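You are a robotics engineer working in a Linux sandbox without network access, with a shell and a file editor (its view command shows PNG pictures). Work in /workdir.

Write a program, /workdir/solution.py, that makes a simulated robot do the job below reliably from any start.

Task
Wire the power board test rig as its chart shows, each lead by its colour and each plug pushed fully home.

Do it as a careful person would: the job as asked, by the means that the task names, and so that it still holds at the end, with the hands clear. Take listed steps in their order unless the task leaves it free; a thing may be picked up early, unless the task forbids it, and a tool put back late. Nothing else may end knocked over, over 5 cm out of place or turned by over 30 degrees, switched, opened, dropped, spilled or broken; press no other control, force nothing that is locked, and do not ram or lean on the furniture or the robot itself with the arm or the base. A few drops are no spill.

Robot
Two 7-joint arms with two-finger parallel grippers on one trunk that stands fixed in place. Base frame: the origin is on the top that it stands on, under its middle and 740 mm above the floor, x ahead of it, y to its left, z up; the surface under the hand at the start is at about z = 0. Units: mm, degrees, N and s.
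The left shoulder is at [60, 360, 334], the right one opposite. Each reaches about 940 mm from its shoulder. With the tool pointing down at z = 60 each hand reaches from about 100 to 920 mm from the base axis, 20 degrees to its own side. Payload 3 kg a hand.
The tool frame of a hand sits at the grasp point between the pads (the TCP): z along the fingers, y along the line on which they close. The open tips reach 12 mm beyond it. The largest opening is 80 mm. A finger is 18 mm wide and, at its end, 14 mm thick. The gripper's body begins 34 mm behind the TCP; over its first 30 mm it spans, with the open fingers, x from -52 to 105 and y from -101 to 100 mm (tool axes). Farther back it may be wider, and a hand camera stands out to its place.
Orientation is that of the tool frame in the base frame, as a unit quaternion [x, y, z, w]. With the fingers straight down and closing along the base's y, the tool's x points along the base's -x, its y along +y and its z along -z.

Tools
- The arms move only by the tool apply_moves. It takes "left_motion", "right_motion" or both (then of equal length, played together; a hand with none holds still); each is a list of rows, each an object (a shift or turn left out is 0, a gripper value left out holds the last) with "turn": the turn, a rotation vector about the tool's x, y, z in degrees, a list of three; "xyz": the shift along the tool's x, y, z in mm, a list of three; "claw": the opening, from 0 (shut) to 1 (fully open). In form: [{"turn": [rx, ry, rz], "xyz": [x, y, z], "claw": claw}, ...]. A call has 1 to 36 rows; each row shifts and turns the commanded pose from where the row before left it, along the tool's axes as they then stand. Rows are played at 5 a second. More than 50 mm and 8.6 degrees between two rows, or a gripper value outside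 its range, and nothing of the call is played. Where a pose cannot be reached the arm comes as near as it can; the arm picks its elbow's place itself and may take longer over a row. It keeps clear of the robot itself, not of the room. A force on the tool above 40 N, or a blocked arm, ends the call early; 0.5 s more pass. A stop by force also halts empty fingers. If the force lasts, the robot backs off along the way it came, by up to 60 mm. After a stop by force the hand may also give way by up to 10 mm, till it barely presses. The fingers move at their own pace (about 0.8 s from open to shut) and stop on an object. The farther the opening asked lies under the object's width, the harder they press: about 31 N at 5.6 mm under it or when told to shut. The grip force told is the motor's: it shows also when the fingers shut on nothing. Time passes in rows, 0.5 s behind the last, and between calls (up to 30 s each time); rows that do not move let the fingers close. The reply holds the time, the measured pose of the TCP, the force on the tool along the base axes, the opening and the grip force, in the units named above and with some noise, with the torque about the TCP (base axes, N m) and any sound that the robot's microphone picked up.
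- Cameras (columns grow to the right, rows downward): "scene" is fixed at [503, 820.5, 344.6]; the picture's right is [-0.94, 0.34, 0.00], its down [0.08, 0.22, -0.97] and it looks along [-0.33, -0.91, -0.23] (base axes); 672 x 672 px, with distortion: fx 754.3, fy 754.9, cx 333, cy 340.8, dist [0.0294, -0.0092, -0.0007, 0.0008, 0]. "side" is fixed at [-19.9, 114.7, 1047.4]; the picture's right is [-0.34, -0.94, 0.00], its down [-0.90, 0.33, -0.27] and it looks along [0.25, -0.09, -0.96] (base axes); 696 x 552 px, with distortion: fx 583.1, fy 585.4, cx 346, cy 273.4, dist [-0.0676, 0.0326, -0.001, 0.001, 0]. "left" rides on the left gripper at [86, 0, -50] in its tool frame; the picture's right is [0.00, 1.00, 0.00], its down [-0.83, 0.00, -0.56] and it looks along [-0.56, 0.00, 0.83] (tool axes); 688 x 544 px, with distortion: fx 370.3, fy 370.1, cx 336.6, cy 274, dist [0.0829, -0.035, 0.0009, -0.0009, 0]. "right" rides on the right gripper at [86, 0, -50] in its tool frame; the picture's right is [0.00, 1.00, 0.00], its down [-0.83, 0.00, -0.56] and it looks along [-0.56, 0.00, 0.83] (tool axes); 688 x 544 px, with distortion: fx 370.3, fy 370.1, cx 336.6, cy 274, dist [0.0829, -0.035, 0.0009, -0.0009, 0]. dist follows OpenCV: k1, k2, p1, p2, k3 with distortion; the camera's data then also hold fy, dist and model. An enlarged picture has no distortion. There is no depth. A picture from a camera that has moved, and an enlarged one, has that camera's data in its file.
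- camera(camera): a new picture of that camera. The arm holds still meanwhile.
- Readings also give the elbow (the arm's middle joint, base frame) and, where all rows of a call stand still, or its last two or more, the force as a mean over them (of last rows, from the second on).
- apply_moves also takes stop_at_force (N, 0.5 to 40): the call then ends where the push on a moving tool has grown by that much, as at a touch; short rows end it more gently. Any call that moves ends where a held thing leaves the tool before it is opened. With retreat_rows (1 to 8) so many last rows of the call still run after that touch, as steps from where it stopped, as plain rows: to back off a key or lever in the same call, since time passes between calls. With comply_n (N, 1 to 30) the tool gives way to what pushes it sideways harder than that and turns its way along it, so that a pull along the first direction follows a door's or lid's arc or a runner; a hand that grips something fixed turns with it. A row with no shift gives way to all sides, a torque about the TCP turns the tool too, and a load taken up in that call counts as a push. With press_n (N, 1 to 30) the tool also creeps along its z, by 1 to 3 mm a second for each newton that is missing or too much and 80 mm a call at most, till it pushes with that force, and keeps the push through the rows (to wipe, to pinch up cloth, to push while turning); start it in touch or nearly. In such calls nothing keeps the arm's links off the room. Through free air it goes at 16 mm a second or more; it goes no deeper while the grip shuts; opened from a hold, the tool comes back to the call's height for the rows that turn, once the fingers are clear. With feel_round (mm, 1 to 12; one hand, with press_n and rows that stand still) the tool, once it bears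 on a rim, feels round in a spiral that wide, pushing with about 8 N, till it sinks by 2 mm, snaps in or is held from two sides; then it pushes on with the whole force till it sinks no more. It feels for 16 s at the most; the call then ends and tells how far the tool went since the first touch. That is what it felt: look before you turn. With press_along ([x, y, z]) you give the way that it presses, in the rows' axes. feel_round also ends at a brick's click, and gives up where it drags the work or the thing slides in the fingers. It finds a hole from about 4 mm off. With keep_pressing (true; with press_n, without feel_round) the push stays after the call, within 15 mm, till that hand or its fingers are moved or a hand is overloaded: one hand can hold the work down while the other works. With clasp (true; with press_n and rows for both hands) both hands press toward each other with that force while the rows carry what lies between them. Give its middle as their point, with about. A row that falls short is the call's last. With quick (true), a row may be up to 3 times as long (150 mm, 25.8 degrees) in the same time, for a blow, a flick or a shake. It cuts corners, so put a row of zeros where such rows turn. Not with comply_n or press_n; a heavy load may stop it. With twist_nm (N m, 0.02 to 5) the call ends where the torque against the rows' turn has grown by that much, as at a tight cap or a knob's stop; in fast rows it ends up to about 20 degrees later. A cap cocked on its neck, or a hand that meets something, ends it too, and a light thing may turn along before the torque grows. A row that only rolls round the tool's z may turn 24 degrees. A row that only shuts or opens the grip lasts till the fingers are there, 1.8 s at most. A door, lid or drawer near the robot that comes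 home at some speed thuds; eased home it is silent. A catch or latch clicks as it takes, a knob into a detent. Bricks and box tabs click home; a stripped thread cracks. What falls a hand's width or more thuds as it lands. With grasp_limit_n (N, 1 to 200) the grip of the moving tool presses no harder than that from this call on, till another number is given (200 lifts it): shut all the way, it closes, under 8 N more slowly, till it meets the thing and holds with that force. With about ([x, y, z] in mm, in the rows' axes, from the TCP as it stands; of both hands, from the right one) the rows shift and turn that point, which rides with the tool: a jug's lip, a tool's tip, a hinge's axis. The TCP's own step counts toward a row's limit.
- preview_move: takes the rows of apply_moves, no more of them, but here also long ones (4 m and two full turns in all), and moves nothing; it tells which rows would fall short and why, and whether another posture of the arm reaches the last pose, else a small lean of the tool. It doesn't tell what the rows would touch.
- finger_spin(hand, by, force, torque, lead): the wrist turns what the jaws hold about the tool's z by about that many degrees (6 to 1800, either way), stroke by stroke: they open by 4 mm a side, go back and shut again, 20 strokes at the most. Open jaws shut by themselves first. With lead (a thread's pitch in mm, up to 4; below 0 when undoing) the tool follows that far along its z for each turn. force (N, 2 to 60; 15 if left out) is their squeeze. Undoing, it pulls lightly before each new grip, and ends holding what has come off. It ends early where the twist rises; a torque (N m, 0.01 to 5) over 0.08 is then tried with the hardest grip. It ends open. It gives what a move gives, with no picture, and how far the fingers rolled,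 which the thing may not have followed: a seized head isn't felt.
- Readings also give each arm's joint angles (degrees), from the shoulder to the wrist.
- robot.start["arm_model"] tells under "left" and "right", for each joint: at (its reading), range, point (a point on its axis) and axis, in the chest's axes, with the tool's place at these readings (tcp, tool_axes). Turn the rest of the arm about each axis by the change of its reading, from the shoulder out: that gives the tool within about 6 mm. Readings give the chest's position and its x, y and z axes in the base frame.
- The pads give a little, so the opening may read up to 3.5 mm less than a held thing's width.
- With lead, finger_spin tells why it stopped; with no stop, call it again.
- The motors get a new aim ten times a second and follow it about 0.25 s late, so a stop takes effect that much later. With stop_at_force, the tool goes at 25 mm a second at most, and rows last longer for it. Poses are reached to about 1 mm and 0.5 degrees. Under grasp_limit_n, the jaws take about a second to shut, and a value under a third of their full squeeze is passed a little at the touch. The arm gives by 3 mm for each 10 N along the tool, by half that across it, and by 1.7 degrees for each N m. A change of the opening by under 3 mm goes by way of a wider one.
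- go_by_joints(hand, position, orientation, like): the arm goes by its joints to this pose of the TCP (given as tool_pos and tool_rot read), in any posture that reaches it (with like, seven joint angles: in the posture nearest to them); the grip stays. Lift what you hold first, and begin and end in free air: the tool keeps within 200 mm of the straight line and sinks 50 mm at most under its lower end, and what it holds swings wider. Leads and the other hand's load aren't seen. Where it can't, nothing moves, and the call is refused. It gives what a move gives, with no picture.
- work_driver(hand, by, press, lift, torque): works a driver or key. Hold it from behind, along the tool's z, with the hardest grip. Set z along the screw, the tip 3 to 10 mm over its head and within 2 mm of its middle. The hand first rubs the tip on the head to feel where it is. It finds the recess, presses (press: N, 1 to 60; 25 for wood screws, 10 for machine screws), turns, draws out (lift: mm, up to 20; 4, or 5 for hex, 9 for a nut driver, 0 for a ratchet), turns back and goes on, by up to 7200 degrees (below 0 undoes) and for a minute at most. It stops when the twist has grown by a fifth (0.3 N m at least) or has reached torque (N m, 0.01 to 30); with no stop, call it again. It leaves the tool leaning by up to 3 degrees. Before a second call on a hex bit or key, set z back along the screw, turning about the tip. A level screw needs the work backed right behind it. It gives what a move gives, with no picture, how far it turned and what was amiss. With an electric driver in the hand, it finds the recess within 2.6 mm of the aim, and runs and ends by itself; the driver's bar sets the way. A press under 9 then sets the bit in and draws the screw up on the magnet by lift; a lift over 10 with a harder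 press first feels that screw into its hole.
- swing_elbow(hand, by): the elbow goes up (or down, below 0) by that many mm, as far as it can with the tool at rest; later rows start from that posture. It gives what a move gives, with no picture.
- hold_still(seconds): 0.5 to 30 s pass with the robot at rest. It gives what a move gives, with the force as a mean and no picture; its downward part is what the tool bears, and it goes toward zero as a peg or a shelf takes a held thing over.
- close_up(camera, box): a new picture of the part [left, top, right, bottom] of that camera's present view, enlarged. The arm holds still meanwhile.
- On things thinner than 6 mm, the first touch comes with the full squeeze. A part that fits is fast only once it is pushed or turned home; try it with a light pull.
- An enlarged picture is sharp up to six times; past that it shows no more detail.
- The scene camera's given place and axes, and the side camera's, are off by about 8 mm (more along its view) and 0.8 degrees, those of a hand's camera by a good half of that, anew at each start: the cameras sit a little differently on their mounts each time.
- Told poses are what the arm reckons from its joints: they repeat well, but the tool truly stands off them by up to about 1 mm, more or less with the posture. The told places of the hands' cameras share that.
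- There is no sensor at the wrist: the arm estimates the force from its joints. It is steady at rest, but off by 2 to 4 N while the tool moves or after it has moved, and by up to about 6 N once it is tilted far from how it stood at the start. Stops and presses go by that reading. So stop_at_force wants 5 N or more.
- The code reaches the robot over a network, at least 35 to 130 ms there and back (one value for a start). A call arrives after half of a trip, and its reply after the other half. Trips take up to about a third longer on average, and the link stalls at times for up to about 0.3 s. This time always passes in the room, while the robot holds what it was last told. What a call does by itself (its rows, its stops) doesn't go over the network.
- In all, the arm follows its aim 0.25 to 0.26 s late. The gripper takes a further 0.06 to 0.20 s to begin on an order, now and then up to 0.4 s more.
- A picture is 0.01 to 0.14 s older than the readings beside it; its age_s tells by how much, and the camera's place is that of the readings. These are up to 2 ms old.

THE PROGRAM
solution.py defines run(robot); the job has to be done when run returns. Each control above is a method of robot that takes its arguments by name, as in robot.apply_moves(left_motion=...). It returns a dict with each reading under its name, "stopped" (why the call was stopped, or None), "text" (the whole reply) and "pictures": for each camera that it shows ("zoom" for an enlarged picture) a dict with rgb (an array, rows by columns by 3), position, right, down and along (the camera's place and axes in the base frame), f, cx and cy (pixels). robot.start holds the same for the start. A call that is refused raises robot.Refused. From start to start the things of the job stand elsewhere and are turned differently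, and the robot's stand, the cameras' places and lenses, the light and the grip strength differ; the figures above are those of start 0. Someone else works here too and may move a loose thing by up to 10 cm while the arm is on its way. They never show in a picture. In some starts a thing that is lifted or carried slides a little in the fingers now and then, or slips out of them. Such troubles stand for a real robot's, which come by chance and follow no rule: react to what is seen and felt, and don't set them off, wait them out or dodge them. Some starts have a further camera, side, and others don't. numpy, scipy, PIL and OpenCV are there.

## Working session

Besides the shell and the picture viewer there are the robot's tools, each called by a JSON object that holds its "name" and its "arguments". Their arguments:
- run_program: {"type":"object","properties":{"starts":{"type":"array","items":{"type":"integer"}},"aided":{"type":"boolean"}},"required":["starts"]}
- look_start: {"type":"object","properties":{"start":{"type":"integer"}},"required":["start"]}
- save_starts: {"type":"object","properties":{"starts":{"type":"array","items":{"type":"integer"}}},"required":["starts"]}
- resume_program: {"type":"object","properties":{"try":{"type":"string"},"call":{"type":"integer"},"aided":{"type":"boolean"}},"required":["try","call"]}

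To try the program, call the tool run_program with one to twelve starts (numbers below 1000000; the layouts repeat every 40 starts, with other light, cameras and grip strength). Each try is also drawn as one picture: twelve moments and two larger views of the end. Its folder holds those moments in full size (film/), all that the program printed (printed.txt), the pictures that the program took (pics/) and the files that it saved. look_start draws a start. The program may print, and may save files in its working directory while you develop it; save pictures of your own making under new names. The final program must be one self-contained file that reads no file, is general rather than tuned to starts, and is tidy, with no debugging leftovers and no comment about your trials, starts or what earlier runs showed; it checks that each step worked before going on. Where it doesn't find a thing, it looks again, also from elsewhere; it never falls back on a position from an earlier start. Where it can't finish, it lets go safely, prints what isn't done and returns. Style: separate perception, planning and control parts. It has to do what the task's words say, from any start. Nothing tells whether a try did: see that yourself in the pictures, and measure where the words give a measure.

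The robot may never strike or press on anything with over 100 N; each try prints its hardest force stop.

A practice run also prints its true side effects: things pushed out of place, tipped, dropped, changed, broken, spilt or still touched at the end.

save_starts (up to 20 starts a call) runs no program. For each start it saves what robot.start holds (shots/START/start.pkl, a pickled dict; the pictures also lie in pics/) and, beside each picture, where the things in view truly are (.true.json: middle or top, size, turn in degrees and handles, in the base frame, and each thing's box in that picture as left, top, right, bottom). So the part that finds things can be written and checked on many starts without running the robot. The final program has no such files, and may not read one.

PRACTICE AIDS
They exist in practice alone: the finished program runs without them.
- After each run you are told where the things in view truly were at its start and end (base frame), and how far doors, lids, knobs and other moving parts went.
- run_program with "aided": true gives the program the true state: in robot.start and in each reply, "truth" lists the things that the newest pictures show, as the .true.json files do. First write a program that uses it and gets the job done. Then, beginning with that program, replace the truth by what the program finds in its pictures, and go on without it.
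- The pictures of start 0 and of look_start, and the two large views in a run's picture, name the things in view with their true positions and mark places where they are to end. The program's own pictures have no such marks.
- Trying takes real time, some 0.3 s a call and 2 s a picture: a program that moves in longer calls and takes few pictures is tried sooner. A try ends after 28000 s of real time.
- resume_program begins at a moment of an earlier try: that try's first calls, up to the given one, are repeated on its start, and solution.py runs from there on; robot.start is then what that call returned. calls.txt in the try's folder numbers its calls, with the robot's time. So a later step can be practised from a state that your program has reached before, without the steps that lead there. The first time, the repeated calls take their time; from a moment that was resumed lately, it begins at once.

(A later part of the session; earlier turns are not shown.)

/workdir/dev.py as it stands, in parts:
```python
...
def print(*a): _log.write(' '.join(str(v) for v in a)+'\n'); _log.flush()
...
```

```bash
cd /workdir && python3 - <<'E'
import re
L=open('runs/049_start38/calls.txt').read().splitlines()
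for l in L:
    m=re.search(r'([\d.]+)\s*s',l)
    if m and 1130<float(m.group(1))<1560: print(l[:170])
E
```

```text
518 1131.1 s apply_moves
519 1133.9 s apply_moves
520 1137.8 s apply_moves
521 1139.0 s apply_moves
522 1140.1 s apply_moves
523 1141.3 s apply_moves
524 1144.2 s apply_moves
525 1145.9 s apply_moves
526 1147.4 s apply_moves
527 1148.2 s apply_moves
528 1159.8 s apply_moves
529 1160.6 s apply_moves
530 1162.3 s go_by_joints
531 1163.5 s hold_still
532 1163.6 s camera
533 1163.8 s close_up
534 1165.6 s go_by_joints
535 1166.8 s hold_still
536 1166.9 s camera
537 1169.1 s go_by_joints
538 1170.2 s hold_still
539 1170.4 s camera
540 1172.4 s go_by_joints
541 1177.6 s apply_moves
542 1179.4 s go_by_joints
543 1181.7 s go_by_joints
544 1183.9 s go_by_joints
545 1185.1 s hold_still
546 1185.3 s camera
547 1186.5 s apply_moves
548 1192.1 s apply_moves
549 1193.2 s hold_still
550 1193.4 s camera
551 1194.8 s apply_moves
552 1198.1 s apply_moves
553 1200.2 s apply_moves
554 1203.0 s apply_moves
555 1203.8 s apply_moves
556 1204.9 s apply_moves
557 1205.9 s apply_moves
558 1207.4 s apply_moves
559 1219.6 s apply_moves
560 1220.8 s apply_moves
561 1223.2 s go_by_joints
562 1224.4 s hold_still
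563 1224.5 s camera
564 1226.4 s go_by_joints
565 1228.3 s go_by_joints
566 1229.4 s hold_still
567 1229.5 s camera
568 1231.6 s go_by_joints
569 1237.0 s go_by_joints
570 1239.4 s go_by_joints
571 1240.5 s hold_still
572 1240.7 s camera
573 1243.1 s go_by_joints
574 1245.5 s go_by_joints
575 1246.6 s hold_still
576 1246.8 s camera
577 1248.5 s go_by_joints
578 1250.2 s go_by_joints
579 1251.3 s hold_still
580 1251.4 s camera
581 1253.3 s go_by_joints
582 1255.0 s go_by_joints
583 1256.2 s hold_still
584 1256.3 s camera
585 1258.3 s go_by_joints
586 1259.4 s hold_still
587 1259.5 s camera
588 1262.0 s go_by_joints
589 1267.2 s apply_moves
590 1269.0 s go_by_joints
591 1270.8 s go_by_joints
592 1272.0 s hold_still
593 1272.1 s camera
594 1273.4 s apply_moves
595 1279.0 s apply_moves
596 1280.2 s hold_still
597 1280.3 s camera
598 1284.2 s apply_moves
599 1286.2 s apply_moves
600 1287.5 s apply_moves
601 1290.1 s apply_moves
602 1301.3 s apply_moves
603 1304.1 s apply_moves
604 1307.0 s apply_moves
605 1312.7 s apply_moves
606 1314.7 s apply_moves
607 1317.2 s apply_moves
608 1318.2 s apply_moves
609 1324.3 s apply_moves
610 1325.3 s apply_moves
611 1328.1 s apply_moves
612 1336.3 s apply_moves
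613 1338.0 s apply_moves
614 1339.0 s apply_moves
615 1340.3 s apply_moves
616 1342.7 s apply_moves
617 1344.3 s apply_moves
618 1345.8 s apply_moves
619 1346.6 s apply_moves
620 1358.6 s apply_moves
621 1359.5 s apply_moves
622 1361.4 s go_by_joints
623 1363.3 s go_by_joints
624 1365.1 s go_by_joints
625 1366.2 s hold_still
626 1366.3 s camera
627 1366.5 s close_up
628 1367.5 s apply_moves
629 1369.2 s go_by_joints
630 1377.3 s apply_moves
631 1378.6 s apply_moves
632 1379.4 s apply_moves
633 1380.9 s apply_moves
634 1383.5 s apply_moves
635 1384.5 s apply_moves
636 1386.0 s apply_moves
637 1386.8 s apply_moves
638 1389.9 s apply_moves
639 1390.8 s apply_moves
640 1393.0 s apply_moves
641 1397.1 s apply_moves
642 1399.6 s apply_moves
643 1402.0 s apply_moves
644 1415.3 s apply_moves
645 1416.1 s apply_moves
646 1417.1 s apply_moves
647 1421.8 s apply_moves
648 1423.2 s apply_moves
649 1426.8 s apply_moves
650 1430.6 s apply_moves
651 1434.9 s apply_moves
652 1437.9 s apply_moves
653 1439.4 s apply_moves
654 1444.2 s apply_moves
655 1445.0 s apply_moves
656 1446.4 s go_by_joints
657 1447.5 s hold_still
658 1447.7 s camera
659 1447.8 s close_up
660 1448.8 s go_by_joints
661 1449.9 s hold_still
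662 1450.0 s camera
663 1450.2 s close_up
664 1452.0 s go_by_joints
665 1453.1 s hold_still
666 1453.2 s camera
667 1453.4 s close_up
668 1454.9 s go_by_joints
669 1456.1 s hold_still
670 1456.2 s camera
671 1456.3 s close_up
672 1457.6 s go_by_joints
673 1458.8 s hold_still
674 1458.9 s camera
675 1459.0 s close_up
676 1460.4 s go_by_joints
677 1461.5 s hold_still
678 1461.7 s camera
679 1461.8 s close_up
680 1463.2 s go_by_joints
681 1464.3 s hold_still
682 1464.5 s camera
683 1464.6 s close_up
684 1466.7 s go_by_joints
685 1467.9 s hold_still
686 1468.0 s camera
687 1468.2 s close_up
688 1469.5 s go_by_joints
689 1470.7 s hold_still
690 1470.8 s camera
691 1470.9 s close_up
692 1472.2 s go_by_joints
693 1473.3 s hold_still
694 1473.4 s camera
695 1473.6 s close_up
696 1475.4 s go_by_joints
697 1477.1 s go_by_joints
698 1478.2 s hold_still
699 1478.3 s camera
700 1478.5 s close_up
701 1480.8 s go_by_joints
702 1482.7 s go_by_joints
703 1484.3 s go_by_joints
704 1485.5 s hold_still
705 1485.6 s camera
706 1485.8 s close_up
707 1486.9 s go_by_joints
708 1488.0 s hold_still
709 1488.2 s camera
710 1488.3 s close_up
711 1489.6 s go_by_joints
712 1490.8 s hold_still
713 1490.9 s camera
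714 1491.0 s close_up
715 1492.7 s go_by_joints
716 1493.9 s hold_still
717 1494.0 s camera
718 1494.2 s close_up
719 1495.5 s go_by_joints
720 1496.6 s hold_still
721 1496.7 s camera
722 1496.9 s close_up
723 1498.8 s go_by_joints
724 1500.0 s hold_still
725 1500.1 s camera
726 1502.3 s go_by_joints
727 1503.4 s hold_still
728 1503.6 s camera
729 1505.6 s go_by_joints
730 1508.9 s go_by_joints
731 1511.3 s go_by_joints
732 1512.4 s hold_still
733 1512.5 s camera
734 1515.3 s go_by_joints
735 1518.4 s go_by_joints
736 1519.5 s hold_still
737 1519.7 s camera
738 1521.4 s go_by_joints
739 1523.1 s go_by_joints
740 1524.2 s hold_still
741 1524.3 s camera
742 1526.2 s go_by_joints
743 1528.0 s go_by_joints
744 1529.1 s hold_still
745 1529.2 s camera
746 1531.3 s go_by_joints
747 1532.4 s hold_still
748 1532.6 s camera
749 1535.0 s go_by_joints
750 1538.2 s apply_moves
751 1540.6 s go_by_joints
752 1541.8 s hold_still
753 1541.9 s camera
754 1543.2 s apply_moves
755 1548.8 s apply_moves
756 1550.0 s hold_still
757 1550.1 s camera
758 1551.7 s apply_moves
```

```bash
cd /workdir && python3 - <<'E'
import glob,re,cv2,numpy as np
fs=[f for f in glob.glob('runs/049_start38/pics/*.png') if 560<=int(re.search(r'/(\d+)_',f[len('runs/049_start38/pics')-0:]).group(1))<=760 and 'zoom' not in f]
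fs.sort(key=lambda f:int(f.split('/')[-1].split('_')[0]))
keep=[f for f in fs if int(f.split('/')[-1].split('_')[0]) in (563,576,587,593,597,626,658,670,682,725,737,753)]
T=[]
for f in keep:
    im=cv2.resize(cv2.imread(f),(460,364)); cv2.putText(im,f.split('/')[-1],(5,20),0,0.6,(0,0,255),2); T.append(im)
while len(T)%4: T.append(np.zeros_like(T[0]))
cv2.imwrite('/tmp/s38_sheet.png',np.vstack([np.hstack(T[i:i+4]) for i in range(0,len(T),4)]))
print(keep)
E
```

```text
['runs/049_start38/pics/593_left.png', 'runs/049_start38/pics/753_right.png']
```

View /tmp/s38_sheet.png

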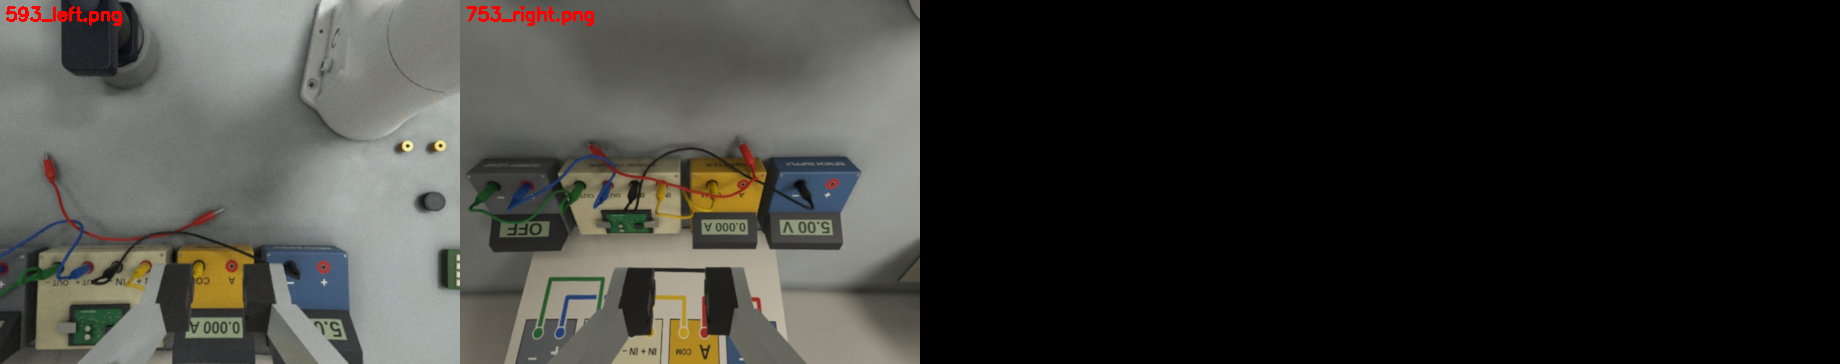

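```bash
cd /workdir && python3 - <<'E'
import glob,cv2,numpy as np
n=lambda f:int(f.split('/')[-1].split('_')[0])
fs=sorted([f for f in glob.glob('runs/049_start38/pics/*.png') if 594<=n(f)<=735],key=n)
print([f.split('/')[-1] for f in fs])
keep=fs[:8]
T=[]
for f in keep:
    im=cv2.resize(cv2.imread(f),(460,364)); cv2.putText(im,f.split('/')[-1],(5,20),0,0.6,(0,0,255),2); T.append(im)
while len(T)%4: T.append(np.zeros_like(T[0]))
cv2.imwrite('/tmp/s38_sheet2.png',np.vstack([np.hstack(T[i:i+4]) for i in range(0,len(T),4)]))
E
```

```text
['600_right.png', '605_right.png', '618_right.png', '622_right.png', '627_right.png', '631_right.png', '635_right.png', '640_right.png', '643_right.png', '649_left.png', '653_left.png', '683_right.png', '684_zoom.png', '716_right.png', '717_zoom.png', '720_right.png', '721_zoom.png', '724_right.png', '725_zoom.png', '728_right.png', '729_zoom.png', '732_right.png', '733_zoom.png']
```

View /tmp/s38_sheet2.png

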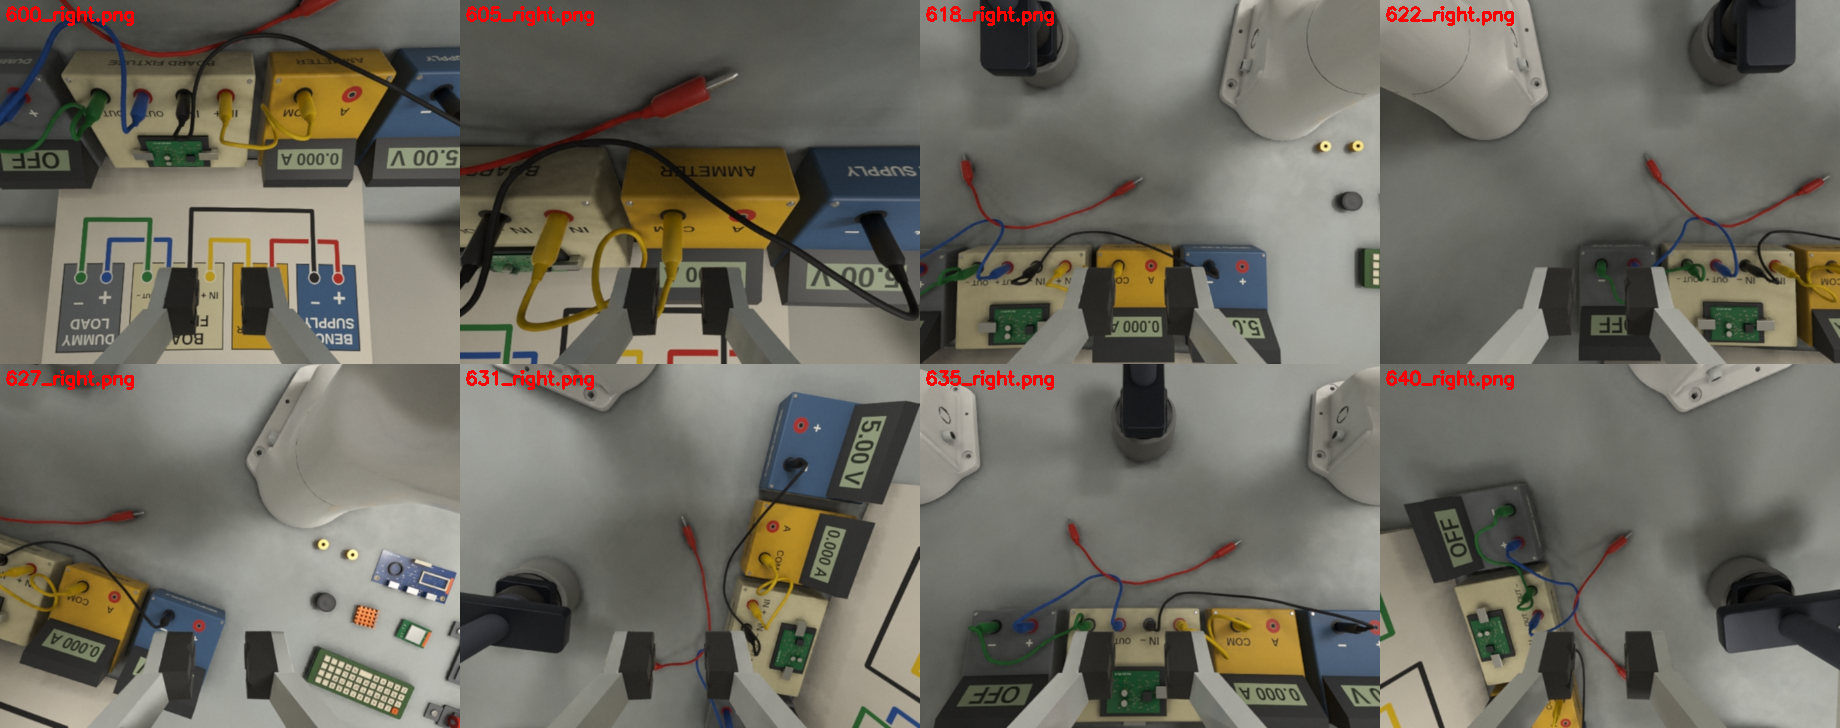

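```bash
cd /workdir && python3 - <<'E'
import glob,cv2,numpy as np
n=lambda f:int(f.split('/')[-1].split('_')[0])
fs=sorted([f for f in glob.glob('runs/049_start38/pics/*.png') if 643<=n(f)<=725],key=n)
T=[]
for f in fs[:8]:
    im=cv2.resize(cv2.imread(f),(460,364)); cv2.putText(im,f.split('/')[-1],(5,20),0,0.6,(0,0,255),2); T.append(im)
while len(T)%4: T.append(np.zeros_like(T[0]))
cv2.imwrite('/tmp/s38_sheet3.png',np.vstack([np.hstack(T[i:i+4]) for i in range(0,len(T),4)]))
E
sed -n 594,656p runs/049_start38/calls.txt | cut -c1-200 | grep -v 'apply_moves$' | head -30
```

```text
596 1280.2 s hold_still
597 1280.3 s camera
622 1361.4 s go_by_joints
623 1363.3 s go_by_joints
624 1365.1 s go_by_joints
625 1366.2 s hold_still
626 1366.3 s camera
627 1366.5 s close_up
629 1369.2 s go_by_joints
656 1446.4 s go_by_joints
```

View /tmp/s38_sheet3.png

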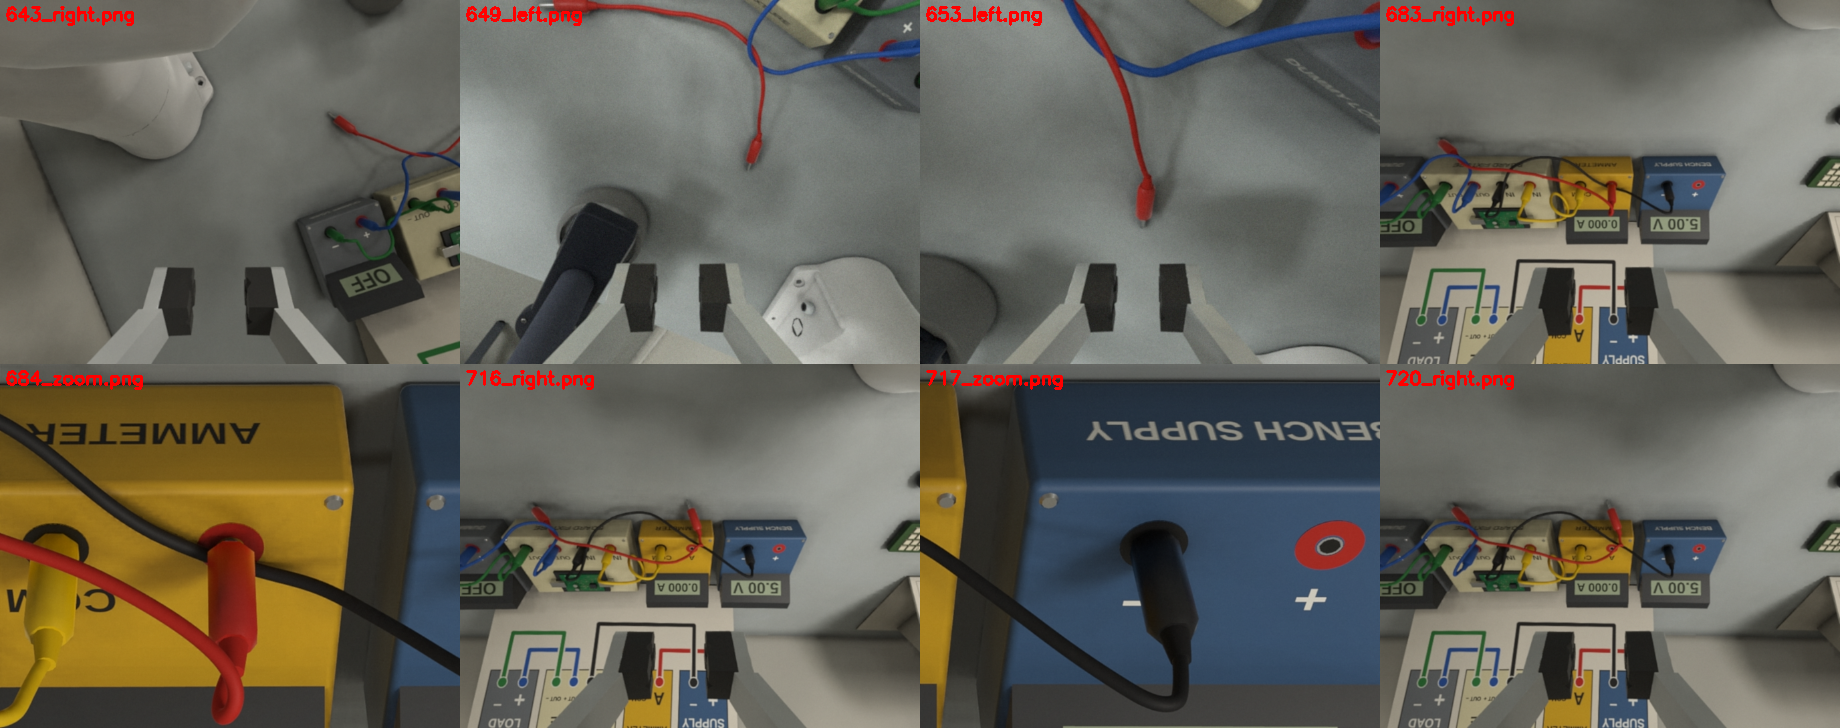

